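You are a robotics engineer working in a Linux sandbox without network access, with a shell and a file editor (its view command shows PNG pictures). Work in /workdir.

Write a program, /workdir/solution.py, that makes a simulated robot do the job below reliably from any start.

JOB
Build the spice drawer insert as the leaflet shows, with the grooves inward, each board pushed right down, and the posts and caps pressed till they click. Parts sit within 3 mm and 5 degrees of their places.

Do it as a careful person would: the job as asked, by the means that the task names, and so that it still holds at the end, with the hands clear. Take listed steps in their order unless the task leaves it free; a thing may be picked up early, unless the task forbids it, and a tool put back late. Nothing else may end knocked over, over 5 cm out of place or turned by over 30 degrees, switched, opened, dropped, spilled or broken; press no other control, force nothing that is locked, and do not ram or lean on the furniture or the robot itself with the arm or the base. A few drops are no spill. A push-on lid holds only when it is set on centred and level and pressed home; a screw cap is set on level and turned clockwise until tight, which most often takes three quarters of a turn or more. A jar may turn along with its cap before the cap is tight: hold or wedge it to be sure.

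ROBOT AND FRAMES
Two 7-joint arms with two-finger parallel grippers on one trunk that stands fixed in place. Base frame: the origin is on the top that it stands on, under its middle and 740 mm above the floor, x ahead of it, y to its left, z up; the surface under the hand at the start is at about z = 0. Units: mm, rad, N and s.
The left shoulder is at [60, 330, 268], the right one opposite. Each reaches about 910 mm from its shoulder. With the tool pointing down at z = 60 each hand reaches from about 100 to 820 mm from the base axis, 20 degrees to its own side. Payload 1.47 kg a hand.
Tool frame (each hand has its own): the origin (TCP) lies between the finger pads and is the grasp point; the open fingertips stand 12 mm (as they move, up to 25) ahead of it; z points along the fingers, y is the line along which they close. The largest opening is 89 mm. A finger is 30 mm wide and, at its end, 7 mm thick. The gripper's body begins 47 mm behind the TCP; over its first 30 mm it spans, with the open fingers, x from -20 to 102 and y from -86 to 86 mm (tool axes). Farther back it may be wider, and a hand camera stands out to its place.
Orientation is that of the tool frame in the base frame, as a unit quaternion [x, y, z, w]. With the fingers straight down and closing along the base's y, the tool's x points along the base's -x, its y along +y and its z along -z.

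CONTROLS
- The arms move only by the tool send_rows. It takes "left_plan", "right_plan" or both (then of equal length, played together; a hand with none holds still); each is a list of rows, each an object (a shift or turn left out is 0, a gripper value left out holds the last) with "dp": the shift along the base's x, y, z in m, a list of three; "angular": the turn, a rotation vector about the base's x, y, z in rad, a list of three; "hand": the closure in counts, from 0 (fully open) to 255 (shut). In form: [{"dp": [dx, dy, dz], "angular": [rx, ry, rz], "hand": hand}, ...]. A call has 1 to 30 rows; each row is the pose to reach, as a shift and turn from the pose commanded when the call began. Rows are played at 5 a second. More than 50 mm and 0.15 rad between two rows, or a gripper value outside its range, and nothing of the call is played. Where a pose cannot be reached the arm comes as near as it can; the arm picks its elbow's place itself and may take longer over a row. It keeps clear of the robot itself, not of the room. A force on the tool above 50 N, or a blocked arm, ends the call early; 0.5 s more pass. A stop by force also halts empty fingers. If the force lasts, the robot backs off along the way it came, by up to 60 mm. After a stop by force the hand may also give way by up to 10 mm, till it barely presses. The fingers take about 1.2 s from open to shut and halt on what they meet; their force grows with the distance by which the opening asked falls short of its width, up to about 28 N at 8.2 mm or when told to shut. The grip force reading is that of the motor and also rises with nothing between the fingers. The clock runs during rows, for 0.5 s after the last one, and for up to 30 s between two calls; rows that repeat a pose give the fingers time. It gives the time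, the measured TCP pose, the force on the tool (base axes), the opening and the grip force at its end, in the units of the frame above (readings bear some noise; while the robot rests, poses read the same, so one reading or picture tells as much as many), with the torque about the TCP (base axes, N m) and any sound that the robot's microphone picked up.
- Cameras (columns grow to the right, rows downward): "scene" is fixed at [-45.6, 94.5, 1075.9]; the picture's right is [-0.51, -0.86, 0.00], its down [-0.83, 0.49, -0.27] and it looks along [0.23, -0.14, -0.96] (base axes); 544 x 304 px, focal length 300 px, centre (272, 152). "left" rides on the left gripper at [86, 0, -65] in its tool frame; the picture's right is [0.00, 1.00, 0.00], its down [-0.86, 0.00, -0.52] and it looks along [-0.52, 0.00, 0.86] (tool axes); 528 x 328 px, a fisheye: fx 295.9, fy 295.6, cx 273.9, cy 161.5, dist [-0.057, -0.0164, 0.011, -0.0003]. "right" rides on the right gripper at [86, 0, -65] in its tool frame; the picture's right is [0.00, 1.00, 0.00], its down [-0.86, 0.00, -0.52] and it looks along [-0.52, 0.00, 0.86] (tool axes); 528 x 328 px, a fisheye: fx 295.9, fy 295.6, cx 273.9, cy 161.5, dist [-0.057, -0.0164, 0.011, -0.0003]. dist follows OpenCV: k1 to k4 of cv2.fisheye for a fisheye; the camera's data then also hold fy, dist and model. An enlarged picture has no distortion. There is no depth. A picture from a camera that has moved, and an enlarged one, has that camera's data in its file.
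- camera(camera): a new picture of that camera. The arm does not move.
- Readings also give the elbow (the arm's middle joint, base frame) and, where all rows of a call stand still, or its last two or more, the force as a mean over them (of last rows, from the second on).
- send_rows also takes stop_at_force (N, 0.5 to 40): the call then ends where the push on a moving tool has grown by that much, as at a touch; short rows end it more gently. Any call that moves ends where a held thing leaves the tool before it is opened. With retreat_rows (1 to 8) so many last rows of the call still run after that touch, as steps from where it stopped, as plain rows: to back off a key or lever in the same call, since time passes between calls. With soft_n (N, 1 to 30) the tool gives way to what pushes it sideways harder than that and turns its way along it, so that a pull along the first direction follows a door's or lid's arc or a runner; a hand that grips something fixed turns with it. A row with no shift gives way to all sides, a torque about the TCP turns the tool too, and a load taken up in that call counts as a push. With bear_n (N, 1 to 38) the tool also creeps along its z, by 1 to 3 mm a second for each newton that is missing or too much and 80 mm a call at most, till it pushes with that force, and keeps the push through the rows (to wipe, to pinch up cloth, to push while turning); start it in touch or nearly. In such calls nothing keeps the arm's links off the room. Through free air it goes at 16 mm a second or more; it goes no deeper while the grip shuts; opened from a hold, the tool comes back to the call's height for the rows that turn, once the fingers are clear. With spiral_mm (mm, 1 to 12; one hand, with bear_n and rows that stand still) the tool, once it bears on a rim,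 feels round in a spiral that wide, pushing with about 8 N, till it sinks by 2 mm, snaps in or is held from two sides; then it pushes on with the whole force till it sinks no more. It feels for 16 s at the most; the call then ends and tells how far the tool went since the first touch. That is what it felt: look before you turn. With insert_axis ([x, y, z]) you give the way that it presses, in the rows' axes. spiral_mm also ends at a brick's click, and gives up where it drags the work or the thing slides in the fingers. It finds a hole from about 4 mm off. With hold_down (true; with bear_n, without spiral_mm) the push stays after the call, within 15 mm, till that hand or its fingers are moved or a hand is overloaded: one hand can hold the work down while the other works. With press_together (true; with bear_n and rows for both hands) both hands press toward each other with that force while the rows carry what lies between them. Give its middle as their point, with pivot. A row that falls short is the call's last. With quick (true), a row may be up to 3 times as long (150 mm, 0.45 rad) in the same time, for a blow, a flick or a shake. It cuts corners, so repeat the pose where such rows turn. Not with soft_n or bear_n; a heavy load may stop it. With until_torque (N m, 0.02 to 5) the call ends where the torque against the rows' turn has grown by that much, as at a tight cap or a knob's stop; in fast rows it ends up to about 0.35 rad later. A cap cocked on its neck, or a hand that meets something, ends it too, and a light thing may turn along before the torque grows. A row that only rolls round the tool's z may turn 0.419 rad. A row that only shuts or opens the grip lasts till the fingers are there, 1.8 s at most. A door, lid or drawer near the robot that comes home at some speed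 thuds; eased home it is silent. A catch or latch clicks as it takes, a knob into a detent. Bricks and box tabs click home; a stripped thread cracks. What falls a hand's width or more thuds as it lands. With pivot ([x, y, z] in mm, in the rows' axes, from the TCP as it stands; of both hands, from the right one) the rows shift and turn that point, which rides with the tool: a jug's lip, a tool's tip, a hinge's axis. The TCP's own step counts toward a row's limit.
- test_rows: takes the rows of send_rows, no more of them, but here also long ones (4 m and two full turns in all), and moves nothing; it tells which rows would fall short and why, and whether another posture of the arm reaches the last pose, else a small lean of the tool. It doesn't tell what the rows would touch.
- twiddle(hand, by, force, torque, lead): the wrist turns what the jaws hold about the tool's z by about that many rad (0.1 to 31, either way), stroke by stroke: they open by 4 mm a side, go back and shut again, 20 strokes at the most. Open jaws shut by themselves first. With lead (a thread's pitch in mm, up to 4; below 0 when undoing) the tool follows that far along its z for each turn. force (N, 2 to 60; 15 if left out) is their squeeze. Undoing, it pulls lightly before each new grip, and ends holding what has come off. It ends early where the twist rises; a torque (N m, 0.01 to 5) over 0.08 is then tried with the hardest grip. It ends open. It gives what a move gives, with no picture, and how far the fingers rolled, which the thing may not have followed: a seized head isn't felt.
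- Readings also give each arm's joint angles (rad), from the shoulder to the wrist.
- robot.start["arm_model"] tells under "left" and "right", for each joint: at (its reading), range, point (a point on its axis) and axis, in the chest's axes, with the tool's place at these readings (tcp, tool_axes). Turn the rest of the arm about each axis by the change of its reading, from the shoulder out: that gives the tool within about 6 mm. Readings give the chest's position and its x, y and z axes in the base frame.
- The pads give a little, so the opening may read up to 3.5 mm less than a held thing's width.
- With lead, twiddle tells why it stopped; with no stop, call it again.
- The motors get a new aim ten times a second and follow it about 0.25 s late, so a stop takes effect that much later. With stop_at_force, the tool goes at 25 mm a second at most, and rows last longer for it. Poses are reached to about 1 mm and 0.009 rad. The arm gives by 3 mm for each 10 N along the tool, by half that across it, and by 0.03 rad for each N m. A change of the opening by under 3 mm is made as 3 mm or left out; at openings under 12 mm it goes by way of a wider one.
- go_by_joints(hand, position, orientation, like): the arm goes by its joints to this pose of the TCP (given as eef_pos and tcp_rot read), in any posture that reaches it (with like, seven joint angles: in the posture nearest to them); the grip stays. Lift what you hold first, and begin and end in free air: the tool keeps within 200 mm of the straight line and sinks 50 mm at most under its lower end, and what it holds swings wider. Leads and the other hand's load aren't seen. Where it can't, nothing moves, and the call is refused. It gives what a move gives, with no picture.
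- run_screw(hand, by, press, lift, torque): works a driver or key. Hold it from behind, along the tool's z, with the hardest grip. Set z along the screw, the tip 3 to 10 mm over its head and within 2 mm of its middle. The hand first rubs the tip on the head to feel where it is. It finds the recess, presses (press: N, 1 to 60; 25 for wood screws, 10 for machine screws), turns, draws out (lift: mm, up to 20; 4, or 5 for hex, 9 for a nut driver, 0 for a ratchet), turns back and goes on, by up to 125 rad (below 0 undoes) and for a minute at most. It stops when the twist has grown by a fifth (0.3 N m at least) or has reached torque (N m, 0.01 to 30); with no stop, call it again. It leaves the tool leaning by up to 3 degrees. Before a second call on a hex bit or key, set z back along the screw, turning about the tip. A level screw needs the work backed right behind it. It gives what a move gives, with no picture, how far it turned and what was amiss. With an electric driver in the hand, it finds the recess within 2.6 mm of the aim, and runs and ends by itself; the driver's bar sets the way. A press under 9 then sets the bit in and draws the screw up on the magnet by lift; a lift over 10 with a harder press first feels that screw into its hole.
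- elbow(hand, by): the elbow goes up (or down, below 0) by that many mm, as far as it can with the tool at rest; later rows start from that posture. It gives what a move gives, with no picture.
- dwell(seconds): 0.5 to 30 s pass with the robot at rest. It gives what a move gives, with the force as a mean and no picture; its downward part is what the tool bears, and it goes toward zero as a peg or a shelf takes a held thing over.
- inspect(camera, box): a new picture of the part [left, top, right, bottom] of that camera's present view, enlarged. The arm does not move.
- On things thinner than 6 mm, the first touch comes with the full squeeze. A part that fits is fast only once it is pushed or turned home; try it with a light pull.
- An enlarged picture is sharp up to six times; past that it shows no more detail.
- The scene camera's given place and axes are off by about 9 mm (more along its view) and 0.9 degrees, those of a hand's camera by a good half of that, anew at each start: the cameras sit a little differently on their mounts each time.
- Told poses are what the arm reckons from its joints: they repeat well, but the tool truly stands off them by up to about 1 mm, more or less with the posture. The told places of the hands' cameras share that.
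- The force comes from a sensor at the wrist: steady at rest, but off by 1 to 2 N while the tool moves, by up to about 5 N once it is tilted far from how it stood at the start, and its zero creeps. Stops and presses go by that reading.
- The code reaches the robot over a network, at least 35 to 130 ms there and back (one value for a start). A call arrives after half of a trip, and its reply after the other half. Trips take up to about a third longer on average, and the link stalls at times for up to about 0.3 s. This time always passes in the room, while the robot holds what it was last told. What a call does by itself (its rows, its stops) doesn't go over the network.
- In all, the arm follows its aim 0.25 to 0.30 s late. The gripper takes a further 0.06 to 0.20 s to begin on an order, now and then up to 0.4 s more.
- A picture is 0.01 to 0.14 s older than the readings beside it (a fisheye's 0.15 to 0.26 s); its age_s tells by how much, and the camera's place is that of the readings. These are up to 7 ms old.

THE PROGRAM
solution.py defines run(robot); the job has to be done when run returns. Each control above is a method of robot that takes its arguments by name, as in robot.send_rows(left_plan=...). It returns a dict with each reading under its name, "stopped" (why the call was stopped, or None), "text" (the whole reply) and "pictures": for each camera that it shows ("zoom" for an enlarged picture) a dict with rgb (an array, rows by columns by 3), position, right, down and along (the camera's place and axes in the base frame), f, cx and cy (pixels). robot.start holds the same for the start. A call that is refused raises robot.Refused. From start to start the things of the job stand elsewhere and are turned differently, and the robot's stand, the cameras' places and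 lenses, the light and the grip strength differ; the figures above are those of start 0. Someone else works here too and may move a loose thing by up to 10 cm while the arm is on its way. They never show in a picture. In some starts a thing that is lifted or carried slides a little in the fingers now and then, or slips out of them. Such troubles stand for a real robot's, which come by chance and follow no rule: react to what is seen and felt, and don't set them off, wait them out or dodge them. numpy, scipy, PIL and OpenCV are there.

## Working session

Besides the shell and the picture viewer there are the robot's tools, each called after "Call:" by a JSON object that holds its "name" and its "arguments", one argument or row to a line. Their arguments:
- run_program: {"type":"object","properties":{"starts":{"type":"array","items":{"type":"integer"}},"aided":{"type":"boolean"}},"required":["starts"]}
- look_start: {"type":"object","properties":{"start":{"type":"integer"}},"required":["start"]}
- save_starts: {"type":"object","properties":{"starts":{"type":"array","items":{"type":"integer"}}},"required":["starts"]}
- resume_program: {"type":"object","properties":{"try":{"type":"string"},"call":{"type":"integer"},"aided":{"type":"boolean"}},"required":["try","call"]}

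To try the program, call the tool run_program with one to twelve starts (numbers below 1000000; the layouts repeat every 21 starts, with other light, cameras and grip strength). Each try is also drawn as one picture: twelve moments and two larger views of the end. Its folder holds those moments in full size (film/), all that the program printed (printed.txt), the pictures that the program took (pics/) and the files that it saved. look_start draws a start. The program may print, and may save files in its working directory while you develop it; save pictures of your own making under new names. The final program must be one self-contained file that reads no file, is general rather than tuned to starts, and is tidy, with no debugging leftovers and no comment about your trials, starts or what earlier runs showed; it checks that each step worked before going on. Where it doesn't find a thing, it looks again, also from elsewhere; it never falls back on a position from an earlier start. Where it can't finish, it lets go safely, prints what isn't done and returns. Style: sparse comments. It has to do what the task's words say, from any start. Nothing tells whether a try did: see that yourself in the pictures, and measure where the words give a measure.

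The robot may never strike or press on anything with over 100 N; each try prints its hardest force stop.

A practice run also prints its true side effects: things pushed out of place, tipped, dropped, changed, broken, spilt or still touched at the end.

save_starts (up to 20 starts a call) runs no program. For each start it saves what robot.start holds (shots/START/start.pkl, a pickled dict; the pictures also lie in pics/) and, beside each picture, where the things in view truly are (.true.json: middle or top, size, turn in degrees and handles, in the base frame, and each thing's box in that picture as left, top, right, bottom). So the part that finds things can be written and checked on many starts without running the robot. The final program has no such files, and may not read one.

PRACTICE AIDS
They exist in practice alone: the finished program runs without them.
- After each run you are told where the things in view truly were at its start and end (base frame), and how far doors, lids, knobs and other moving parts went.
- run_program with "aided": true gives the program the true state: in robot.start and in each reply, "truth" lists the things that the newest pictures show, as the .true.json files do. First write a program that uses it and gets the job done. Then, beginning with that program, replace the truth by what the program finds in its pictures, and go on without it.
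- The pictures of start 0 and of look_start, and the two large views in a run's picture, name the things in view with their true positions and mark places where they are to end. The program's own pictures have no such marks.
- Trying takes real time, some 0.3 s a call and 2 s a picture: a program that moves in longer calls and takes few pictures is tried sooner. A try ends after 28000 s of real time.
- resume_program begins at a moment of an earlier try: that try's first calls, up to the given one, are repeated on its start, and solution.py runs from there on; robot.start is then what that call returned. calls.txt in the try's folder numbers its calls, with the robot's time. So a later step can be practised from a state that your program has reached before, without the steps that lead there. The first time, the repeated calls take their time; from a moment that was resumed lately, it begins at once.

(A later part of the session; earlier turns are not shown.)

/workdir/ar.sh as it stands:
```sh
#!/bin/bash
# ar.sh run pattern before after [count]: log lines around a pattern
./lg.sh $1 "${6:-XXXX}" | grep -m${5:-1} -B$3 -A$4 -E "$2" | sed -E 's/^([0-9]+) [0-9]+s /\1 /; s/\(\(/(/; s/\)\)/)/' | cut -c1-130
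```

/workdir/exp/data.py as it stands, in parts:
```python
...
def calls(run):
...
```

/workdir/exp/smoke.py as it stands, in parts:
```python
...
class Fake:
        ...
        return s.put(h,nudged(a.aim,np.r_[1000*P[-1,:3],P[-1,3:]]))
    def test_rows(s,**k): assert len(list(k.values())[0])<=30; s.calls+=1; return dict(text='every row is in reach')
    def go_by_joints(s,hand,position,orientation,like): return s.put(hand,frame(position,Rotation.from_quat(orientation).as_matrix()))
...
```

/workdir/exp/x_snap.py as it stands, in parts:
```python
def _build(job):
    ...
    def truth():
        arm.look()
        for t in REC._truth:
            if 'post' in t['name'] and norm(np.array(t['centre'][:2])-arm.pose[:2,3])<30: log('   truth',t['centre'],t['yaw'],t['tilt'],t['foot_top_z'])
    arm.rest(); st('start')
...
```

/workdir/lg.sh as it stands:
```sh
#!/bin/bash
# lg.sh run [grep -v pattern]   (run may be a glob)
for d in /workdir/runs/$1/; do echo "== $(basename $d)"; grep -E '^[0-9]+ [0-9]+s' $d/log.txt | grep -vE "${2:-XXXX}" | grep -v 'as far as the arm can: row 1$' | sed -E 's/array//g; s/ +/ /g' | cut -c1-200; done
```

Call:
{"name": "run_program", "arguments": {
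  "starts": [25,26,27,28,30,31,32,34,35,36,37,38],
  "aided": true
}}

```text
start 25: the program ran to its end; ended at 2105 s after 1596 calls; force stops 1, the hardest at 50 N; side effects: none; picture: runs/043_start25/film.png
truly, at the start (base frame, mm): insert base middle [290.0, -166.0, 6.0], turned -95.0 degrees; long side middle [310.0, 55.0, 28.0], turned 0.0 degrees; short side middle [275.0, -380.0, 28.0], turned 0.0 degrees; long divider middle [310.0, 125.0, 25.0], turned 0.0 degrees; long side middle [310.0, 20.0, 28.0], turned 0.0 degrees; short side middle [275.0, -415.0, 28.0], turned -180.0 degrees; long divider middle [310.0, 90.0, 25.0], turned 0.0 degrees; short divider middle [275.0, -450.0, 25.0], turned 0.0 degrees; short divider middle [275.0, -485.0, 25.0], turned 0.0 degrees; short divider middle [275.0, -520.0, 25.0], turned 0.0 degrees; corner post middle [18.0, 159.0, 11.0], turned 77.0 degrees; post cap middle [77.0, -614.0, 8.0], turned 42.0 degrees; corner post middle [156.0, 278.0, 11.0], turned -117.0 degrees; post cap middle [157.0, -612.0, 8.0], turned -8.0 degrees; corner post middle [309.0, 255.0, 11.0], turned -97.0 degrees; post cap middle [298.0, -697.0, 8.0], turned 79.0 degrees
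truly, at the end (base frame, mm): insert base middle [312.0, -165.0, 6.0], turned -94.0 degrees; long side middle [310.0, 55.0, 28.0], turned 0.0 degrees; short side middle [275.0, -380.0, 28.0], turned 0.0 degrees; long divider middle [310.0, 125.0, 25.0], turned 0.0 degrees; long side middle [310.0, 20.0, 28.0], turned 0.0 degrees; short side middle [275.0, -415.0, 28.0], turned -180.0 degrees; long divider middle [310.0, 90.0, 25.0], turned 0.0 degrees; short divider middle [275.0, -450.0, 25.0], turned 0.0 degrees; short divider middle [275.0, -485.0, 25.0], turned 0.0 degrees; short divider middle [275.0, -520.0, 25.0], turned 0.0 degrees; post cap middle [77.0, -614.0, 8.0], turned 42.0 degrees; corner post middle [397.0, -306.0, 39.0], turned 176.0 degrees; post cap middle [157.0, -612.0, 8.0], turned -8.0 degrees; corner post middle [226.0, -24.0, 39.0], turned 176.0 degrees; post cap middle [298.0, -697.0, 8.0], turned 79.0 degrees; corner post middle [207.0, -293.0, 39.0], turned 86.0 degrees
setback: stopped in row 1 (left hand): the force on the tool passed its limit at 50 N (the readings are from after the stop); the commanded pose is now the measured one
setback: there is no clear way
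setback: no post can be taken
setback: no post can be taken
setback: no post can be taken
setback: no post can be taken
setback: no post can be taken
setback: no post can be taken
setback: no post can be taken
setback: no post can be taken
setback: no post can be taken
setback: no post can be taken
gave up: no post can be taken
not fitted: 1 x post, 2 x long side, 2 x short side, 2 x long divider, 3 x short divider, 4 x cap

start 26: the program ran to its end; ended at 1324 s after 1112 calls; force stops 0; side effects: none; picture: runs/043_start26/film.png
truly, at the start (base frame, mm): insert base middle [309.0, -169.0, 6.0], turned -98.0 degrees; long side middle [310.0, 55.0, 28.0], turned 0.0 degrees; short side middle [275.0, -380.0, 28.0], turned 0.0 degrees; long divider middle [310.0, 125.0, 25.0], turned 0.0 degrees; long side middle [310.0, 20.0, 28.0], turned 0.0 degrees; short side middle [275.0, -415.0, 28.0], turned -180.0 degrees; long divider middle [310.0, 90.0, 25.0], turned 0.0 degrees; short divider middle [275.0, -450.0, 25.0], turned 0.0 degrees; short divider middle [275.0, -485.0, 25.0], turned 0.0 degrees; short divider middle [275.0, -520.0, 25.0], turned 0.0 degrees; corner post middle [145.0, 54.0, 11.0], turned -113.0 degrees; post cap middle [64.0, -638.0, 8.0], turned -94.0 degrees; corner post middle [199.0, 260.0, 11.0], turned -78.0 degrees; post cap middle [171.0, -554.0, 8.0], turned 78.0 degrees; corner post middle [338.0, 267.0, 11.0], turned -98.0 degrees; post cap middle [252.0, -636.0, 8.0], turned -17.0 degrees
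truly, at the end (base frame, mm): insert base middle [307.0, -172.0, 6.0], turned -97.0 degrees; long side middle [401.0, -183.0, 40.0], turned -97.0 degrees; short side middle [324.0, -37.0, 40.0], turned -7.0 degrees; long divider middle [338.0, -175.0, 37.0], turned 83.0 degrees; long side middle [212.0, -159.0, 40.0], turned 83.0 degrees; short side middle [289.0, -306.0, 40.0], turned 173.0 degrees; long divider middle [275.0, -167.0, 37.0], turned 83.0 degrees; short divider middle [297.0, -238.0, 37.0], turned -7.0 degrees; short divider middle [307.0, -171.0, 37.0], turned -7.0 degrees; short divider middle [315.0, -104.0, 37.0], turned -7.0 degrees; corner post middle [418.0, -50.0, 39.0], turned 83.0 degrees; corner post middle [195.0, -293.0, 39.0], turned -97.0 degrees; post cap middle [418.0, -50.0, 76.0], turned 115.0 degrees; corner post middle [230.0, -25.0, 39.0], turned 173.0 degrees; post cap middle [383.0, -318.0, 76.0], turned 82.0 degrees; corner post middle [383.0, -318.0, 39.0], turned 82.0 degrees
setback: a post was let go
setback: a long side was let go
setback: a long divider was let go
the insert is built

start 27: the program ran to its end; ended at 1364 s after 1131 calls; force stops 0; side effects: none; picture: runs/043_start27/film.png
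truly, at the start (base frame, mm): insert base middle [296.0, -187.0, 6.0], turned -95.0 degrees; long side middle [360.0, 55.0, 28.0], turned 0.0 degrees; short side middle [325.0, -380.0, 28.0], turned 0.0 degrees; long divider middle [360.0, 125.0, 25.0], turned 0.0 degrees; long side middle [360.0, 20.0, 28.0], turned 0.0 degrees; short side middle [325.0, -415.0, 28.0], turned -180.0 degrees; long divider middle [360.0, 90.0, 25.0], turned 0.0 degrees; short divider middle [325.0, -450.0, 25.0], turned 0.0 degrees; short divider middle [325.0, -485.0, 25.0], turned 0.0 degrees; short divider middle [325.0, -520.0, 25.0], turned 0.0 degrees; corner post middle [155.0, 180.0, 11.0], turned -33.0 degrees; corner post middle [211.0, 285.0, 11.0], turned 31.0 degrees; post cap middle [208.0, -595.0, 8.0], turned 101.0 degrees; corner post middle [314.0, 271.0, 11.0], turned 67.0 degrees; post cap middle [464.0, -565.0, 8.0], turned -118.0 degrees; corner post middle [406.0, 311.0, 11.0], turned -66.0 degrees
truly, at the end (base frame, mm): insert base middle [316.0, -186.0, 6.0], turned -93.0 degrees; long side middle [411.0, -191.0, 40.0], turned -93.0 degrees; short side middle [323.0, -51.0, 40.0], turned -3.0 degrees; long divider middle [347.0, -188.0, 37.0], turned 87.0 degrees; long side middle [221.0, -181.0, 40.0], turned 87.0 degrees; short side middle [308.0, -321.0, 40.0], turned 177.0 degrees; long divider middle [283.0, -184.0, 37.0], turned 87.0 degrees; short divider middle [316.0, -186.0, 37.0], turned -3.0 degrees; short divider middle [320.0, -118.0, 37.0], turned -3.0 degrees; short divider middle [311.0, -254.0, 37.0], turned -3.0 degrees; corner post middle [403.0, -326.0, 39.0], turned -93.0 degrees; post cap middle [229.0, -46.0, 76.0], turned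 132.0 degrees; corner post middle [418.0, -56.0, 39.0], turned 86.0 degrees; post cap middle [213.0, -315.0, 76.0], turned -156.0 degrees; corner post middle [229.0, -46.0, 39.0], turned 87.0 degrees; post cap middle [419.0, -56.0, 77.0], turned -86.0 degrees
setback: a post is not where it was
setback: a short side was let go
setback: a cap was let go
setback: a cap was let go
the insert is built

start 28: the program ran to its end; ended at 1793 s after 1463 calls; force stops 0; side effects: none; picture: runs/043_start28/film.png
truly, at the start (base frame, mm): insert base middle [276.0, -190.0, 6.0], turned -4.0 degrees; long side middle [310.0, 55.0, 28.0], turned 0.0 degrees; short side middle [275.0, -380.0, 28.0], turned 0.0 degrees; long divider middle [310.0, 125.0, 25.0], turned 0.0 degrees; long side middle [310.0, 20.0, 28.0], turned 0.0 degrees; short side middle [275.0, -415.0, 28.0], turned -180.0 degrees; long divider middle [310.0, 90.0, 25.0], turned 0.0 degrees; short divider middle [275.0, -450.0, 25.0], turned 0.0 degrees; short divider middle [275.0, -485.0, 25.0], turned 0.0 degrees; short divider middle [275.0, -520.0, 25.0], turned 0.0 degrees; corner post middle [7.0, 148.0, 11.0], turned -108.0 degrees; post cap middle [265.0, -690.0, 8.0], turned -65.0 degrees; corner post middle [198.0, 312.0, 11.0], turned -141.0 degrees; post cap middle [179.0, -569.0, 8.0], turned -78.0 degrees; corner post middle [318.0, 322.0, 11.0], turned -166.0 degrees; post cap middle [270.0, -570.0, 8.0], turned -166.0 degrees
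truly, at the end (base frame, mm): insert base middle [270.0, -170.0, 6.0], turned -10.0 degrees; long side middle [254.0, -264.0, 40.0], turned 170.0 degrees; short side middle [137.0, -146.0, 40.0], turned 80.0 degrees; long divider middle [276.0, -138.0, 37.0], turned -10.0 degrees; long side middle [287.0, -76.0, 40.0], turned -10.0 degrees; short side middle [403.0, -194.0, 40.0], turned -100.0 degrees; long divider middle [265.0, -201.0, 37.0], turned -10.0 degrees; short divider middle [338.0, -182.0, 37.0], turned 80.0 degrees; short divider middle [271.0, -170.0, 37.0], turned 80.0 degrees; short divider middle [203.0, -159.0, 37.0], turned 80.0 degrees; corner post middle [154.0, -53.0, 39.0], turned -11.0 degrees; post cap middle [154.0, -53.0, 76.0], turned 15.0 degrees; corner post middle [386.0, -287.0, 39.0], turned -10.0 degrees; post cap middle [121.0, -240.0, 76.0], turned 62.0 degrees; corner post middle [121.0, -240.0, 39.0], turned -100.0 degrees; post cap middle [386.0, -287.0, 76.0], turned -71.0 degrees
setback: a post was let go
setback: a post was not felt on its seat
setback: a post was not felt on its seat
setback: the fingers did not close on a post
setback: a board did not enter its grooves
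setback: a long divider slipped out of the fingers
the insert is built

start 30: the program ran to its end; ended at 1998 s after 1558 calls; force stops 0; side effects: none; picture: runs/043_start30/film.png
truly, at the start (base frame, mm): insert base middle [316.0, -186.0, 6.0], turned 105.0 degrees; long side middle [310.0, 55.0, 28.0], turned 0.0 degrees; short side middle [275.0, -380.0, 28.0], turned 0.0 degrees; long divider middle [310.0, 125.0, 25.0], turned 0.0 degrees; long side middle [310.0, 20.0, 28.0], turned 0.0 degrees; short side middle [275.0, -415.0, 28.0], turned -180.0 degrees; long divider middle [310.0, 90.0, 25.0], turned 0.0 degrees; short divider middle [275.0, -450.0, 25.0], turned 0.0 degrees; short divider middle [275.0, -485.0, 25.0], turned 0.0 degrees; short divider middle [275.0, -520.0, 25.0], turned 0.0 degrees; corner post middle [71.0, 114.0, 11.0], turned -120.0 degrees; post cap middle [290.0, -656.0, 8.0], turned -126.0 degrees; corner post middle [140.0, 248.0, 11.0], turned 32.0 degrees; corner post middle [268.0, 271.0, 11.0], turned 175.0 degrees; post cap middle [401.0, -490.0, 8.0], turned -79.0 degrees; corner post middle [506.0, 182.0, 11.0], turned -109.0 degrees
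truly, at the end (base frame, mm): insert base middle [315.0, -187.0, 6.0], turned 106.0 degrees; long side middle [407.0, -162.0, 40.0], turned -74.0 degrees; short side middle [279.0, -57.0, 40.0], turned 16.0 degrees; long divider middle [346.0, -179.0, 37.0], turned 105.0 degrees; long side middle [223.0, -213.0, 40.0], turned 106.0 degrees; short side middle [351.0, -318.0, 40.0], turned -164.0 degrees; long divider middle [284.0, -196.0, 37.0], turned 105.0 degrees; short divider middle [333.0, -252.0, 37.0], turned 16.0 degrees; short divider middle [315.0, -188.0, 37.0], turned 16.0 degrees; short divider middle [297.0, -122.0, 37.0], turned 16.0 degrees; corner post middle [443.0, -292.0, 39.0], turned -164.0 degrees; post cap middle [443.0, -292.0, 76.0], turned 9.0 degrees; corner post middle [370.0, -32.0, 39.0], turned 106.0 degrees; post cap middle [370.0, -32.0, 76.0], turned -7.0 degrees; corner post middle [260.0, -343.0, 39.0], turned -165.0 degrees; post cap middle [260.0, -343.0, 76.0], turned -63.0 degrees
setback: a post met something above its seat
setback: a post slipped out of the fingers
setback: a post found no seat
setback: a post is not where it was
setback: a post was let go
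setback: a post was let go
setback: a short side was let go
setback: a cap was let go
setback: a cap was let go
the insert is built

start 31: the program ran to its end; ended at 1821 s after 1561 calls; force stops 1, the hardest at 50 N; side effects: none; picture: runs/043_start31/film.png
truly, at the start (base frame, mm): insert base middle [282.0, -166.0, 6.0], turned -93.0 degrees; long side middle [310.0, 55.0, 28.0], turned 0.0 degrees; short side middle [275.0, -380.0, 28.0], turned 0.0 degrees; long divider middle [310.0, 125.0, 25.0], turned 0.0 degrees; long side middle [310.0, 20.0, 28.0], turned 0.0 degrees; short side middle [275.0, -415.0, 28.0], turned -180.0 degrees; long divider middle [310.0, 90.0, 25.0], turned 0.0 degrees; short divider middle [275.0, -450.0, 25.0], turned 0.0 degrees; short divider middle [275.0, -485.0, 25.0], turned 0.0 degrees; short divider middle [275.0, -520.0, 25.0], turned 0.0 degrees; corner post middle [124.0, 203.0, 11.0], turned -170.0 degrees; post cap middle [66.0, -607.0, 8.0], turned 87.0 degrees; corner post middle [260.0, 190.0, 39.0], turned -90.0 degrees; post cap middle [266.0, -575.0, 8.0], turned 89.0 degrees; corner post middle [321.0, 245.0, 11.0], turned 180.0 degrees; post cap middle [425.0, -461.0, 8.0], turned -80.0 degrees
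truly, at the end (base frame, mm): insert base middle [304.0, -155.0, 6.0], turned -89.0 degrees; long side middle [310.0, 55.0, 28.0], turned 0.0 degrees; short side middle [275.0, -380.0, 28.0], turned 0.0 degrees; long divider middle [310.0, 125.0, 25.0], turned 0.0 degrees; long side middle [310.0, 20.0, 28.0], turned 0.0 degrees; short side middle [275.0, -415.0, 28.0], turned -180.0 degrees; long divider middle [310.0, 90.0, 25.0], turned 0.0 degrees; short divider middle [275.0, -450.0, 25.0], turned 0.0 degrees; short divider middle [275.0, -485.0, 25.0], turned 0.0 degrees; short divider middle [275.0, -520.0, 25.0], turned 0.0 degrees; corner post middle [142.0, -193.0, 11.0], turned -27.0 degrees; post cap middle [66.0, -607.0, 8.0], turned 87.0 degrees; corner post middle [208.0, -21.0, 39.0], turned -89.0 degrees; post cap middle [266.0, -575.0, 8.0], turned 89.0 degrees; corner post middle [211.0, -291.0, 39.0], turned -89.0 degrees; post cap middle [425.0, -461.0, 8.0], turned -80.0 degrees
setback: a post was let go
setback: a post was not felt on its seat
setback: a post was not felt on its seat
setback: a post is not where it was
setback: a post is not where it was
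setback: a post is not where it was
setback: a post did not go in
setback: a post is not where it was
setback: a post is not where it was
setback: a post is not where it was
setback: a post is not where it was
setback: no post can be taken
setback: no post can be taken
setback: a post is not where it was
setback: stopped in row 9 (right hand): the force on the tool passed its limit at 50 N (the readings are from after the stop); the commanded pose is now the measured one
setback: no post can be taken
setback: no post can be taken
setback: the fingers did not close on a post
gave up: the fingers did not close on a post
not fitted: 1 x post, 2 x long side, 2 x short side, 2 x long divider, 3 x short divider, 4 x cap

start 32: the program ran to its end; ended at 1111 s after 965 calls; force stops 0; side effects: none; picture: runs/043_start32/film.png
truly, at the start (base frame, mm): insert base middle [330.0, -167.0, 6.0], turned -90.0 degrees; long side middle [310.0, 55.0, 28.0], turned 0.0 degrees; short side middle [275.0, -380.0, 28.0], turned 0.0 degrees; long divider middle [310.0, 125.0, 25.0], turned 0.0 degrees; long side middle [310.0, 20.0, 28.0], turned 0.0 degrees; short side middle [275.0, -415.0, 28.0], turned -180.0 degrees; long divider middle [310.0, 90.0, 25.0], turned 0.0 degrees; short divider middle [275.0, -450.0, 25.0], turned 0.0 degrees; short divider middle [275.0, -485.0, 25.0], turned 0.0 degrees; short divider middle [275.0, -520.0, 25.0], turned 0.0 degrees; corner post middle [182.0, 328.0, 11.0], turned 103.0 degrees; post cap middle [-6.0, -559.0, 8.0], turned -139.0 degrees; corner post middle [260.0, 190.0, 39.0], turned -90.0 degrees; post cap middle [153.0, -578.0, 8.0], turned 47.0 degrees; corner post middle [347.0, 292.0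, 11.0], turned 158.0 degrees; post cap middle [327.0, -600.0, 8.0], turned -4.0 degrees
truly, at the end (base frame, mm): insert base middle [331.0, -169.0, 6.0], turned -90.0 degrees; long side middle [426.0, -169.0, 40.0], turned -90.0 degrees; short side middle [330.0, -34.0, 40.0], turned 0.0 degrees; long divider middle [299.0, -169.0, 37.0], turned 90.0 degrees; long side middle [235.0, -170.0, 40.0], turned 90.0 degrees; short side middle [331.0, -305.0, 40.0], turned -180.0 degrees; long divider middle [363.0, -169.0, 37.0], turned 90.0 degrees; short divider middle [331.0, -237.0, 37.0], turned 0.0 degrees; short divider middle [331.0, -169.0, 37.0], turned 0.0 degrees; short divider middle [330.0, -101.0, 37.0], turned 0.0 degrees; corner post middle [426.0, -304.0, 39.0], turned -180.0 degrees; post cap middle [236.0, -305.0, 76.0], turned -33.0 degrees; corner post middle [235.0, -35.0, 39.0], turned 0.0 degrees; post cap middle [235.0, -35.0, 76.0], turned 167.0 degrees; corner post middle [236.0, -305.0, 39.0], turned 90.0 degrees; post cap middle [425.0, -34.0, 76.0], turned 25.0 degrees
setback: the fingers did not close on a post
the insert is built

start 34: the program ran to its end; ended at 1292 s after 1062 calls; force stops 0; side effects: none; picture: runs/043_start34/film.png
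truly, at the start (base frame, mm): insert base middle [311.0, -182.0, 6.0], turned -91.0 degrees; long side middle [310.0, 55.0, 28.0], turned 0.0 degrees; short side middle [275.0, -380.0, 28.0], turned 0.0 degrees; long divider middle [310.0, 125.0, 25.0], turned 0.0 degrees; long side middle [310.0, 20.0, 28.0], turned 0.0 degrees; short side middle [275.0, -415.0, 28.0], turned -180.0 degrees; long divider middle [310.0, 90.0, 25.0], turned 0.0 degrees; short divider middle [275.0, -450.0, 25.0], turned 0.0 degrees; short divider middle [275.0, -485.0, 25.0], turned 0.0 degrees; short divider middle [275.0, -520.0, 25.0], turned 0.0 degrees; corner post middle [55.0, 190.0, 11.0], turned 9.0 degrees; post cap middle [109.0, -570.0, 8.0], turned 132.0 degrees; corner post middle [260.0, 190.0, 39.0], turned -90.0 degrees; post cap middle [181.0, -594.0, 8.0], turned -95.0 degrees; corner post middle [270.0, 303.0, 11.0], turned -177.0 degrees; post cap middle [457.0, -594.0, 8.0], turned -77.0 degrees
truly, at the end (base frame, mm): insert base middle [309.0, -181.0, 6.0], turned -91.0 degrees; long side middle [404.0, -181.0, 40.0], turned -91.0 degrees; short side middle [310.0, -46.0, 40.0], turned -1.0 degrees; long divider middle [340.0, -181.0, 37.0], turned 90.0 degrees; long side middle [213.0, -180.0, 40.0], turned 89.0 degrees; short side middle [307.0, -316.0, 40.0], turned 179.0 degrees; long divider middle [276.0, -181.0, 37.0], turned 89.0 degrees; short divider middle [307.0, -249.0, 37.0], turned 0.0 degrees; short divider middle [308.0, -181.0, 37.0], turned -1.0 degrees; short divider middle [309.0, -113.0, 37.0], turned 0.0 degrees; corner post middle [406.0, -47.0, 39.0], turned -1.0 degrees; post cap middle [212.0, -315.0, 76.0], turned -136.0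 degrees; corner post middle [216.0, -45.0, 39.0], turned -91.0 degrees; post cap middle [216.0, -45.0, 76.0], turned 83.0 degrees; corner post middle [212.0, -315.0, 39.0], turned 89.0 degrees; post cap middle [402.0, -317.0, 77.0], turned 7.0 degrees
setback: the fingers did not close on a post
setback: a long side was let go
setback: a cap was let go
the insert is built

start 35: the program ran to its end; ended at 1742 s after 1442 calls; force stops 0; side effects: none; picture: runs/043_start35/film.png
truly, at the start (base frame, mm): insert base middle [318.0, -188.0, 6.0], turned -78.0 degrees; long side middle [310.0, 55.0, 28.0], turned 0.0 degrees; short side middle [275.0, -380.0, 28.0], turned 0.0 degrees; long divider middle [310.0, 125.0, 25.0], turned 0.0 degrees; long side middle [310.0, 20.0, 28.0], turned 0.0 degrees; short side middle [275.0, -415.0, 28.0], turned -180.0 degrees; long divider middle [310.0, 90.0, 25.0], turned 0.0 degrees; short divider middle [275.0, -450.0, 25.0], turned 0.0 degrees; short divider middle [275.0, -485.0, 25.0], turned 0.0 degrees; short divider middle [275.0, -520.0, 25.0], turned 0.0 degrees; corner post middle [123.0, 170.0, 11.0], turned 125.0 degrees; post cap middle [103.0, -598.0, 8.0], turned 40.0 degrees; corner post middle [399.0, 305.0, 11.0], turned -4.0 degrees; post cap middle [274.0, -637.0, 8.0], turned -139.0 degrees; corner post middle [524.0, 139.0, 11.0], turned 86.0 degrees; post cap middle [339.0, -582.0, 8.0], turned -96.0 degrees
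truly, at the end (base frame, mm): insert base middle [317.0, -190.0, 6.0], turned -78.0 degrees; long side middle [410.0, -170.0, 40.0], turned -78.0 degrees; short side middle [288.0, -58.0, 40.0], turned 12.0 degrees; long divider middle [348.0, -183.0, 37.0], turned 102.0 degrees; long side middle [224.0, -211.0, 40.0], turned 102.0 degrees; short side middle [347.0, -323.0, 40.0], turned -168.0 degrees; long divider middle [286.0, -197.0, 37.0], turned 102.0 degrees; short divider middle [303.0, -124.0, 37.0], turned 13.0 degrees; short divider middle [331.0, -257.0, 37.0], turned 12.0 degrees; short divider middle [318.0, -190.0, 37.0], turned 12.0 degrees; corner post middle [439.0, -302.0, 39.0], turned -168.0 degrees; post cap middle [195.0, -79.0, 76.0], turned -156.0 degrees; corner post middle [381.0, -38.0, 39.0], turned -168.0 degrees; post cap middle [439.0, -302.0, 76.0], turned -6.0 degrees; corner post middle [253.0, -343.0, 39.0], turned 12.0 degrees; post cap middle [381.0, -38.0, 76.0], turned -60.0 degrees
setback: a post is not where it was
setback: the right arm fell short
setback: the right arm fell short
setback: the right arm fell short
setback: the right arm fell short
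setback: a post slipped out of the fingers
setback: the right arm fell short
setback: a post slipped out of the fingers
setback: a post met something above its seat
setback: a post was let go
the insert is built

start 36: the program ran to its end; ended at 991 s after 873 calls; force stops 1, the hardest at 66 N; side effects: sp post0 on the floor; picture: runs/043_start36/film.png
truly, at the start (base frame, mm): insert base middle [244.0, -191.0, 6.0], turned -94.0 degrees; long side middle [310.0, 55.0, 28.0], turned 0.0 degrees; short side middle [275.0, -380.0, 28.0], turned 0.0 degrees; long divider middle [310.0, 125.0, 25.0], turned 0.0 degrees; long side middle [310.0, 20.0, 28.0], turned 0.0 degrees; short side middle [275.0, -415.0, 28.0], turned -180.0 degrees; long divider middle [310.0, 90.0, 25.0], turned 0.0 degrees; short divider middle [275.0, -450.0, 25.0], turned 0.0 degrees; short divider middle [275.0, -485.0, 25.0], turned 0.0 degrees; short divider middle [275.0, -520.0, 25.0], turned 0.0 degrees; corner post middle [119.0, 126.0, 11.0], turned 31.0 degrees; post cap middle [139.0, -464.0, 8.0], turned 74.0 degrees; corner post middle [78.0, 230.0, 11.0], turned -48.0 degrees; post cap middle [222.0, -695.0, 8.0], turned 154.0 degrees; corner post middle [305.0, 270.0, 11.0], turned 155.0 degrees; post cap middle [301.0, -651.0, 8.0], turned 103.0 degrees
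truly, at the end (base frame, mm): insert base middle [258.0, -190.0, 6.0], turned -91.0 degrees; long side middle [310.0, 55.0, 28.0], turned 0.0 degrees; short side middle [275.0, -380.0, 28.0], turned 0.0 degrees; long divider middle [310.0, 125.0, 25.0], turned 0.0 degrees; long side middle [310.0, 20.0, 28.0], turned 0.0 degrees; short side middle [385.0, -580.0, 28.0], turned -180.0 degrees; long divider middle [310.0, 90.0, 25.0], turned 0.0 degrees; short divider middle [275.0, -450.0, 25.0], turned 0.0 degrees; short divider middle [275.0, -485.0, 25.0], turned 0.0 degrees; short divider middle [275.0, -520.0, 25.0], turned 0.0 degrees; corner post middle [249.0, 772.0, -729.0], turned 118.0 degrees; post cap middle [139.0, -464.0, 8.0], turned 74.0 degrees; corner post middle [78.0, 230.0, 11.0], turned -48.0 degrees; post cap middle [222.0, -695.0, 8.0], turned 154.0 degrees; corner post middle [166.0, -53.0, 39.0], turned 179.0 degrees; post cap middle [301.0, -651.0, 8.0], turned 103.0 degrees
setback: a post met something above its seat
setback: a post is not where it was
setback: no post can be taken
setback: the left hand cannot get to its place
setback: the left hand cannot get to its place
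setback: the left hand cannot get to its place
setback: stopped in row 18 (right hand): the force on the tool passed its limit at 66 N (the readings are from after the stop); the commanded pose is now the measured one
setback: a post is not where it was
setback: the left hand cannot get to its place
setback: the left hand cannot get to its place
setback: no post can be taken
setback: a post slipped out of the fingers
gave up: a post slipped out of the fingers
not fitted: 3 x post, 2 x long side, 2 x short side, 2 x long divider, 3 x short divider, 4 x cap

start 37: the program ran to its end; ended at 1608 s after 1330 calls; force stops 0; side effects: none; picture: runs/043_start37/film.png
truly, at the start (base frame, mm): insert base middle [292.0, -201.0, 6.0], turned -4.0 degrees; long side middle [310.0, 55.0, 28.0], turned 0.0 degrees; short side middle [275.0, -380.0, 28.0], turned 0.0 degrees; long divider middle [310.0, 125.0, 25.0], turned 0.0 degrees; long side middle [310.0, 20.0, 28.0], turned 0.0 degrees; short side middle [275.0, -415.0, 28.0], turned -180.0 degrees; long divider middle [310.0, 90.0, 25.0], turned 0.0 degrees; short divider middle [275.0, -450.0, 25.0], turned 0.0 degrees; short divider middle [275.0, -485.0, 25.0], turned 0.0 degrees; short divider middle [275.0, -520.0, 25.0], turned 0.0 degrees; corner post middle [67.0, 184.0, 11.0], turned -57.0 degrees; post cap middle [117.0, -628.0, 8.0], turned -162.0 degrees; corner post middle [345.0, 335.0, 11.0], turned -111.0 degrees; post cap middle [205.0, -592.0, 8.0], turned -76.0 degrees; corner post middle [395.0, 243.0, 11.0], turned 160.0 degrees; post cap middle [193.0, -641.0, 8.0], turned 64.0 degrees
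truly, at the end (base frame, mm): insert base middle [283.0, -180.0, 6.0], turned -11.0 degrees; long side middle [264.0, -274.0, 40.0], turned 169.0 degrees; short side middle [150.0, -154.0, 40.0], turned 79.0 degrees; long divider middle [289.0, -149.0, 37.0], turned -11.0 degrees; long side middle [301.0, -87.0, 40.0], turned -11.0 degrees; short side middle [415.0, -207.0, 40.0], turned -101.0 degrees; long divider middle [276.0, -212.0, 37.0], turned -11.0 degrees; short divider middle [349.0, -194.0, 37.0], turned 79.0 degrees; short divider middle [283.0, -181.0, 37.0], turned 79.0 degrees; short divider middle [216.0, -167.0, 37.0], turned 79.0 degrees; corner post middle [169.0, -60.0, 39.0], turned -101.0 degrees; post cap middle [396.0, -300.0, 76.0], turned -70.0 degrees; corner post middle [396.0, -300.0, 39.0], turned -11.0 degrees; post cap middle [169.0, -60.0, 76.0], turned 47.0 degrees; corner post middle [434.0, -113.0, 39.0], turned 169.0 degrees; post cap middle [434.0, -113.0, 76.0], turned -142.0 degrees
setback: a post was let go
setback: a post was not felt on its seat
setback: a post was not felt on its seat
setback: the fingers did not close on a post
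setback: a post was let go
the insert is built

start 38: the program ran to its end; ended at 1265 s after 1099 calls; force stops 0; side effects: none; picture: runs/043_start38/film.png
truly, at the start (base frame, mm): insert base middle [292.0, -188.0, 6.0], turned -85.0 degrees; long side middle [310.0, 55.0, 28.0], turned 0.0 degrees; short side middle [275.0, -380.0, 28.0], turned 0.0 degrees; long divider middle [310.0, 125.0, 25.0], turned 0.0 degrees; long side middle [310.0, 20.0, 28.0], turned 0.0 degrees; short side middle [275.0, -415.0, 28.0], turned -180.0 degrees; long divider middle [310.0, 90.0, 25.0], turned 0.0 degrees; short divider middle [275.0, -450.0, 25.0], turned 0.0 degrees; short divider middle [275.0, -485.0, 25.0], turned 0.0 degrees; short divider middle [275.0, -520.0, 25.0], turned 0.0 degrees; corner post middle [58.0, 165.0, 11.0], turned -157.0 degrees; post cap middle [150.0, -649.0, 8.0], turned 23.0 degrees; corner post middle [232.0, 273.0, 11.0], turned -83.0 degrees; post cap middle [264.0, -633.0, 8.0], turned 107.0 degrees; corner post middle [318.0, 252.0, 11.0], turned -171.0 degrees; post cap middle [250.0, -718.0, 8.0], turned -112.0 degrees
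truly, at the end (base frame, mm): insert base middle [292.0, -189.0, 6.0], turned -85.0 degrees; long side middle [387.0, -181.0, 40.0], turned -85.0 degrees; short side middle [280.0, -55.0, 40.0], turned 5.0 degrees; long divider middle [323.0, -187.0, 37.0], turned 95.0 degrees; long side middle [197.0, -197.0, 40.0], turned 95.0 degrees; short side middle [303.0, -324.0, 40.0], turned -175.0 degrees; long divider middle [260.0, -192.0, 37.0], turned 95.0 degrees; short divider middle [292.0, -189.0, 37.0], turned 5.0 degrees; short divider middle [286.0, -122.0, 37.0], turned 5.0 degrees; short divider middle [297.0, -257.0, 37.0], turned 5.0 degrees; corner post middle [375.0, -47.0, 39.0], turned -175.0 degrees; post cap middle [186.0, -63.0, 76.0], turned 144.0 degrees; corner post middle [397.0, -316.0, 39.0], turned -175.0 degrees; post cap middle [397.0, -316.0, 76.0], turned -159.0 degrees; corner post middle [186.0, -63.0, 39.0], turned -177.0 degrees; post cap middle [375.0, -47.0, 76.0], turned -167.0 degrees
setback: a post was let go
setback: stopped in row 12 (left hand): the arm was blocked (arm near the robot's body); the commanded pose is now the measured one
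setback: a cap was let go
the insert is built
```

```bash
cd /workdir; ./ar.sh 043_start34 'DROPPED cap' 8 75 1 'track|align|held' | cut -c1-100; 
```

```text
962 press 97.1 [-1.7 -0.3 22.8] False [0.2 0.4]
963 press 95.3 [-3.7 -0.8 26.9] False [0.2 0.2]
964 heard: snap
964 press 94.4 [-2.7 -1.3 27.3] True [-0.2 0.3]
968 STEP 15 cap
970 plan right cap 0 [0. 0.5 0. ] [ 456. -592.] [180. -0. -0.] [179. -0. -0.]
975 examine cap 1 ([ 0.67, -1.67, 0. ]), 0.0)
980 grip cap 27 26.2 [-0.17 0.31 -0.51] [0.4 0.1 0.1]
991 DROPPED cap sink [ 403.04 -316.69 105.51]
991 SETBACK a cap was let go
1025 base [-0.59 0.93 0. ] 0.0 [0.88, 0.88, 0.18]
1025 loose [('capC', 1)]
1025 STEP 16 cap
1030 heard: snap
1030 lower 1.1 [ 0.1 -0.2 0.7] [0.01 0.07 0. ] True
1030 home cap 1.1 0.7 True
1032 STEP 16 cap
1034 plan right cap 0 [0. 0.5 0. ] [ 466. -678.] [180. -0. -0.] [-151. -0. -0.]
1039 examine cap 1 ([ 0.8 , -2.38, 0. ]), 0.0)
1044 grip cap 27 26.2 [ 0.35 -0.1 -0.41] [ 0.2 -0.1 -0.1]
1056 heard: snap
1056 lower 4.2 [ 0.4 0. -6.6] [0.11 0.04 0. ] True
1062 real 1683 s, cpu 75 s
```

```bash
cd /workdir && ./lg.sh 043_start27 | grep -A200 "STEP 13" | grep -E "STEP|DROPP|home|heard|SETB|lower" | cut -c1-100
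```

```text
935 1095s STEP 13 cap
959 1125s lower 1.6 [ 1.1 -1.9 1.5] [0.24 0.13 0.01] False
967 1132s heard: snap
972 1137s STEP 14 cap
996 1166s lower 5.9 [ 1. -1.5 -0.2] [ 0.21 0.14 -0.04] False
998 1170s lower 1.9 [-0.3 -1.3 2. ] [ 0.23 0.11 -0.04] False
1002 1174s heard: snap
1006 1179s STEP 15 cap
1023 1197s DROPPED cap align [ 401.31 -326.04 147.65]
1023 1197s SETBACK a cap was let go
1057 1238s STEP 16 cap
1062 1259s lower -0.0 [ 0.3 -1.5 1.3] [0.18 0.09 0.02] False
1066 1262s heard: snap
1066 1262s home cap -1.3 18.4 True
1068 1265s STEP 16 cap
1085 1284s DROPPED cap align [418.22 -56.82 147.46]
1085 1284s SETBACK a cap was let go
1125 1354s heard: snap
1125 1354s lower 0.1 [ 1.5 -0.4 1.1] [0.11 0.13 0.02] True
1125 1354s home cap 0.1 1.1 True
```

```bash
cd /workdir && python - <<'E'
from exp.data import *
for run,ns in (('runs/043_start34',range(985,1063)),('runs/043_start27',range(1050,1132))):
    cs=calls(run)
    for n in ns:
        if n>=len(cs): break
        name,kw,r=cs[n]
        if not isinstance(r,dict): continue
        if 'heard' in r['text'] and name!='test_rows': print(n,name,r['text'][:700].replace('\n',' | '),'\n')
        if r.get('truth') and name=='camera':
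            c=[(t['centre'],t['tilt'],t['foot_top_z']) for t in r['truth'] if 'cap' in t['name'] and t['centre'][2]>50]
            if c: print(n,c)
E
ls runs/043_start34
```

```text
986 [([212.0, -315.0, 76.0], 0, [68.0, 83.0]), ([216.0, -45.0, 76.0], 0, [68.0, 83.0]), ([402.0, -317.0, 128.0], 0, [120.0, 135.0])]
990 [([212.0, -315.0, 76.0], 0, [68.0, 83.0]), ([216.0, -45.0, 76.0], 0, [68.0, 83.0]), ([403.0, -317.0, 87.0], 0, [79.0, 94.0])]
999 [([212.0, -315.0, 76.0], 0, [68.0, 83.0]), ([216.0, -45.0, 76.0], 0, [68.0, 83.0]), ([402.0, -318.0, 77.0], 0, [69.0, 84.0])]
1003 [([212.0, -315.0, 76.0], 0, [68.0, 83.0]), ([216.0, -45.0, 76.0], 0, [68.0, 83.0]), ([402.0, -318.0, 77.0], 0, [69.0, 84.0])]
1009 [([212.0, -315.0, 76.0], 0, [68.0, 83.0]), ([216.0, -45.0, 76.0], 0, [68.0, 83.0]), ([402.0, -318.0, 77.0], 0, [69.0, 84.0])]
1013 [([212.0, -315.0, 76.0], 0, [68.0, 83.0]), ([216.0, -45.0, 76.0], 0, [68.0, 83.0]), ([402.0, -318.0, 77.0], 0, [69.0, 84.0])]
1017 [([212.0, -315.0, 76.0], 0, [68.0, 83.0]), ([216.0, -45.0, 76.0], 0, [68.0, 83.0]), ([402.0, -318.0, 77.0], 0, [69.0, 84.0])]
1021 [([212.0, -315.0, 76.0], 0, [68.0, 83.0]), ([216.0, -45.0, 76.0], 0, [68.0, 83.0]), ([402.0, -318.0, 77.0], 0, [69.0, 84.0])]
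1025 [([212.0, -315.0, 76.0], 0, [68.0, 83.0]), ([216.0, -45.0, 76.0], 0, [68.0, 83.0]), ([402.0, -318.0, 77.0], 0, [69.0, 84.0])]
1030 send_rows t: 1250.7 | left_eef_pos: [289.5, 509.8, 329.6] | left_tcp_rot: [0.906, -0.423, 0.0, 0.001] | left_ft_force: [-0.3, -0.7, 0.9] | left_wrist_torque: [0.11, -0.05, 0.0] | left_grip_width: 88.9 | left_grip_force: 0.1 | left_joint angles: [-0.443, -0.649, -0.157, 2.311, -0.093, 1.477, -1.435] | left_elbow: [-66.0, 279.0, 533.0] | right_eef_pos: [400.9, -317.9, 108.6] | right_tcp_rot: [1.0, -0.001, 0.0, -0.002] | right_ft_force: [0.1, -0.2, 0.7] | right_wrist_torque: [0.01, 0.07, 0.0] | right_grip_width: 0.0 | right_grip_force: 21.6 | right_joint angles: [-0.92, -0.396, 0.981, 2.644, 0.476, 0.784, -0.326] | right_elbow: [43.0, -235.1, 549.8] | right joints allow a turn about the tool's z of: [3.84, -2.967] | chest position: [0.0, 0 

1038 [([212.0, -315.0, 76.0], 0, [68.0, 83.0]), ([216.0, -45.0, 76.0], 0, [68.0, 83.0]), ([402.0, -317.0, 77.0], 0, [69.0, 84.0])]
1051 [([212.0, -315.0, 76.0], 0, [68.0, 83.0]), ([216.0, -45.0, 76.0], 0, [68.0, 83.0]), ([402.0, -317.0, 77.0], 0, [69.0, 84.0])]
1055 [([212.0, -315.0, 76.0], 0, [68.0, 83.0]), ([216.0, -45.0, 76.0], 0, [68.0, 83.0]), ([402.0, -317.0, 77.0], 0, [69.0, 84.0])]
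1056 send_rows t: 1280.2 | left_eef_pos: [289.5, 509.8, 329.6] | left_tcp_rot: [0.906, -0.423, 0.0, 0.001] | left_ft_force: [0.0, -0.6, 0.9] | left_wrist_torque: [0.09, 0.0, 0.0] | left_grip_width: 88.9 | left_grip_force: 0.2 | left_joint angles: [-0.443, -0.649, -0.157, 2.311, -0.093, 1.477, -1.435] | left_elbow: [-66.0, 279.0, 533.0] | right_eef_pos: [405.9, -47.9, 97.7] | right_tcp_rot: [0.968, 0.25, 0.0, -0.002] | right_ft_force: [0.4, 0.0, -6.6] | right_wrist_torque: [0.11, 0.04, 0.0] | right_grip_width: 26.2 | right_grip_force: 27.8 | right_joint angles: [-1.223, -0.389, 1.88, 2.283, 0.531, 0.806, -0.211] | right_elbow: [64.0, -194.9, 533.2] | right joints allow a turn about the tool's z of: [3.665, -3.142] | chest position: [0.0, 0.3, 

1053 [([229.0, -46.0, 76.0], 0, [68.0, 83.0]), ([213.0, -315.0, 76.0], 0, [68.0, 83.0])]
1057 [([229.0, -46.0, 76.0], 0, [68.0, 83.0]), ([213.0, -315.0, 76.0], 0, [68.0, 83.0])]
1066 send_rows t: 1262.3 | left_eef_pos: [290.3, 509.6, 329.6] | left_tcp_rot: [0.906, -0.423, 0.0, 0.0] | left_ft_force: [0.2, -0.2, 0.3] | left_wrist_torque: [0.04, 0.04, 0.02] | left_grip_width: 88.8 | left_grip_force: 0.1 | left_joint angles: [-0.103, -0.705, -0.382, 2.304, -0.244, 1.51, -1.258] | left_elbow: [-94.2, 334.2, 522.9] | right_eef_pos: [402.3, -327.1, 107.0] | right_tcp_rot: [1.0, 0.002, 0.002, 0.001] | right_ft_force: [-3.9, 1.0, 18.4] | right_wrist_torque: [0.27, 0.3, 0.01] | right_grip_width: 0.0 | right_grip_force: 22.0 | right_joint angles: [-0.642, -0.284, 0.672, 2.662, 0.265, 0.719, -0.195] | right_elbow: [45.0, -278.1, 561.0] | right joints allow a turn about the tool's z of: [3.84, -2.967] | chest position: [0.0, 0.1 

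1074 [([229.0, -46.0, 76.0], 0, [68.0, 83.0]), ([213.0, -315.0, 76.0], 0, [68.0, 83.0])]
1093 [([229.0, -46.0, 76.0], 0, [68.0, 83.0]), ([213.0, -315.0, 76.0], 0, [68.0, 83.0]), ([418.0, -56.0, 77.0], 0, [69.0, 84.0])]
1097 [([229.0, -46.0, 76.0], 0, [68.0, 83.0]), ([213.0, -315.0, 76.0], 0, [68.0, 83.0]), ([418.0, -56.0, 77.0], 0, [69.0, 84.0])]
1103 [([229.0, -46.0, 76.0], 0, [68.0, 83.0]), ([213.0, -315.0, 76.0], 0, [68.0, 83.0]), ([418.0, -56.0, 77.0], 0, [69.0, 84.0])]
1107 [([229.0, -46.0, 76.0], 0, [68.0, 83.0]), ([213.0, -315.0, 76.0], 0, [68.0, 83.0]), ([418.0, -56.0, 77.0], 0, [69.0, 84.0])]
1111 [([229.0, -46.0, 76.0], 0, [68.0, 83.0]), ([213.0, -315.0, 76.0], 0, [68.0, 83.0]), ([418.0, -56.0, 77.0], 0, [69.0, 84.0])]
1115 [([229.0, -46.0, 76.0], 0, [68.0, 83.0]), ([213.0, -315.0, 76.0], 0, [68.0, 83.0]), ([418.0, -56.0, 77.0], 0, [69.0, 84.0])]
1119 [([229.0, -46.0, 76.0], 0, [68.0, 83.0]), ([213.0, -315.0, 76.0], 0, [68.0, 83.0]), ([418.0, -56.0, 77.0], 0, [69.0, 84.0])]
1125 send_rows t: 1353.8 | left_eef_pos: [289.9, 509.7, 329.6] | left_tcp_rot: [0.906, -0.423, -0.001, 0.001] | left_ft_force: [0.2, 0.0, 0.3] | left_wrist_torque: [0.01, 0.05, 0.02] | left_grip_width: 88.8 | left_grip_force: 0.0 | left_joint angles: [-0.145, -0.695, -0.358, 2.304, -0.225, 1.506, -1.281] | left_elbow: [-91.0, 327.0, 524.9] | right_eef_pos: [417.2, -56.9, 108.4] | right_tcp_rot: [0.966, 0.26, 0.001, 0.002] | right_ft_force: [1.5, -0.4, 1.1] | right_wrist_torque: [0.11, 0.13, 0.02] | right_grip_width: 0.0 | right_grip_force: 22.2 | right_joint angles: [-0.492, 0.276, 1.168, 2.272, -0.365, 0.792, 0.398] | right_elbow: [170.7, -334.2, 543.9] | right joints allow a turn about the tool's z of: [2.793, -4.014] | chest position: [0. 

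calls.pkl
calls.txt
ck_1025.txt
ck_1032.txt
ck_112.txt
ck_175.txt
ck_234.txt
ck_283.txt
ck_382.txt
ck_458.txt
ck_473.txt
ck_517.txt
ck_580.txt
ck_632.txt
ck_677.txt
ck_728.txt
ck_775.txt
ck_788.txt
ck_82.txt
ck_837.txt
ck_886.txt
ck_899.txt
ck_933.txt
ck_968.txt
data.pkl
film
film.png
log.txt
pics
printed.txt
solution.py
```

```bash
cd /workdir && ./lg.sh 043_start25 'press|track|align|held|skipped|heard' | sed -n '/STEP 3 post/,$p' | head -40 | cut -c1-170
```

```text
357 451s STEP 3 post
357 451s SETBACK no post can be taken
391 492s base [0.05 0.22 0. ] 0.0 [1.0, 1.0, 1.0]
391 492s missing {'post': 1} [ 391.9 -305.82]
412 528s missing {'post': 1} [ 311.43 -164.61]
428 550s missing {'post': 1} (340, -470)
447 576s missing {'post': 1} (360, 130)
456 584s right hand out of reach, approached as far as the arm can: row 3 (row 3: joint 6, 7 at its end (1 is at the shoulder); short by 8.0 mm and 0.0 rad)
475 608s missing {'post': 1} (230, 250)
493 633s loose [('capC', 4), ('long dividerB', 2), ('long sideB', 2), ('short dividerB', 3), ('short sideB', 2)]
493 633s STEP 3 post
493 633s SETBACK no post can be taken
526 678s base [ 0.26 -0.01 0. ] 0.0 [1.0, 1.0, 1.0]
526 678s missing {'post': 1} [266.67 275.96]
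544 707s missing {'post': 1} [ 311.48 -164.39]
562 732s missing {'post': 1} (340, -470)
581 758s missing {'post': 1} (360, 130)
590 765s right hand out of reach, approached as far as the arm can: row 3 (row 3: joint 6, 7 at its end (1 is at the shoulder); short by 8.0 mm and 0.0 rad)
609 789s missing {'post': 1} (230, 250)
627 815s loose [('capC', 4), ('long dividerB', 2), ('long sideB', 2), ('short dividerB', 3), ('short sideB', 2)]
627 815s STEP 3 post
627 815s SETBACK no post can be taken
658 856s base [-0.1 -0.05 0. ] -0.0 [1.0, 1.0, 1.0]
658 856s missing {'post': 1} [267.67 276.51]
673 881s missing {'post': 1} [ 311.74 -164.41]
696 914s missing {'post': 1} (340, -470)
713 939s missing {'post': 1} (360, 130)
750 981s missing {'post': 1} (230, 250)
765 1004s loose [('capC', 4), ('long dividerB', 2), ('long sideB', 2), ('short dividerB', 3), ('short sideB', 2)]
765 1004s STEP 3 post
765 1004s SETBACK no post can be taken
804 1052s base [0.32 0.19 0. ] 0.1 [1.0, 1.0, 0.58]
804 1052s missing {'post': 1} [255.49 287.13]
823 1083s missing {'post': 1} [ 311.64 -164.46]
841 1107s missing {'post': 1} (340, -470)
862 1132s missing {'post': 1} (360, 130)
871 1142s right hand out of reach, approached as far as the arm can: row 9 (row 9: joint 6, 7 at its end (1 is at the shoulder); short by 8.0 mm and 0.0 rad)
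894 1164s missing {'post': 1} (230, 250)
912 1186s loose [('capC', 4), ('long dividerB', 2), ('long sideB', 2), ('short dividerB', 3), ('short sideB', 2)]
912 1186s STEP 3 post
```

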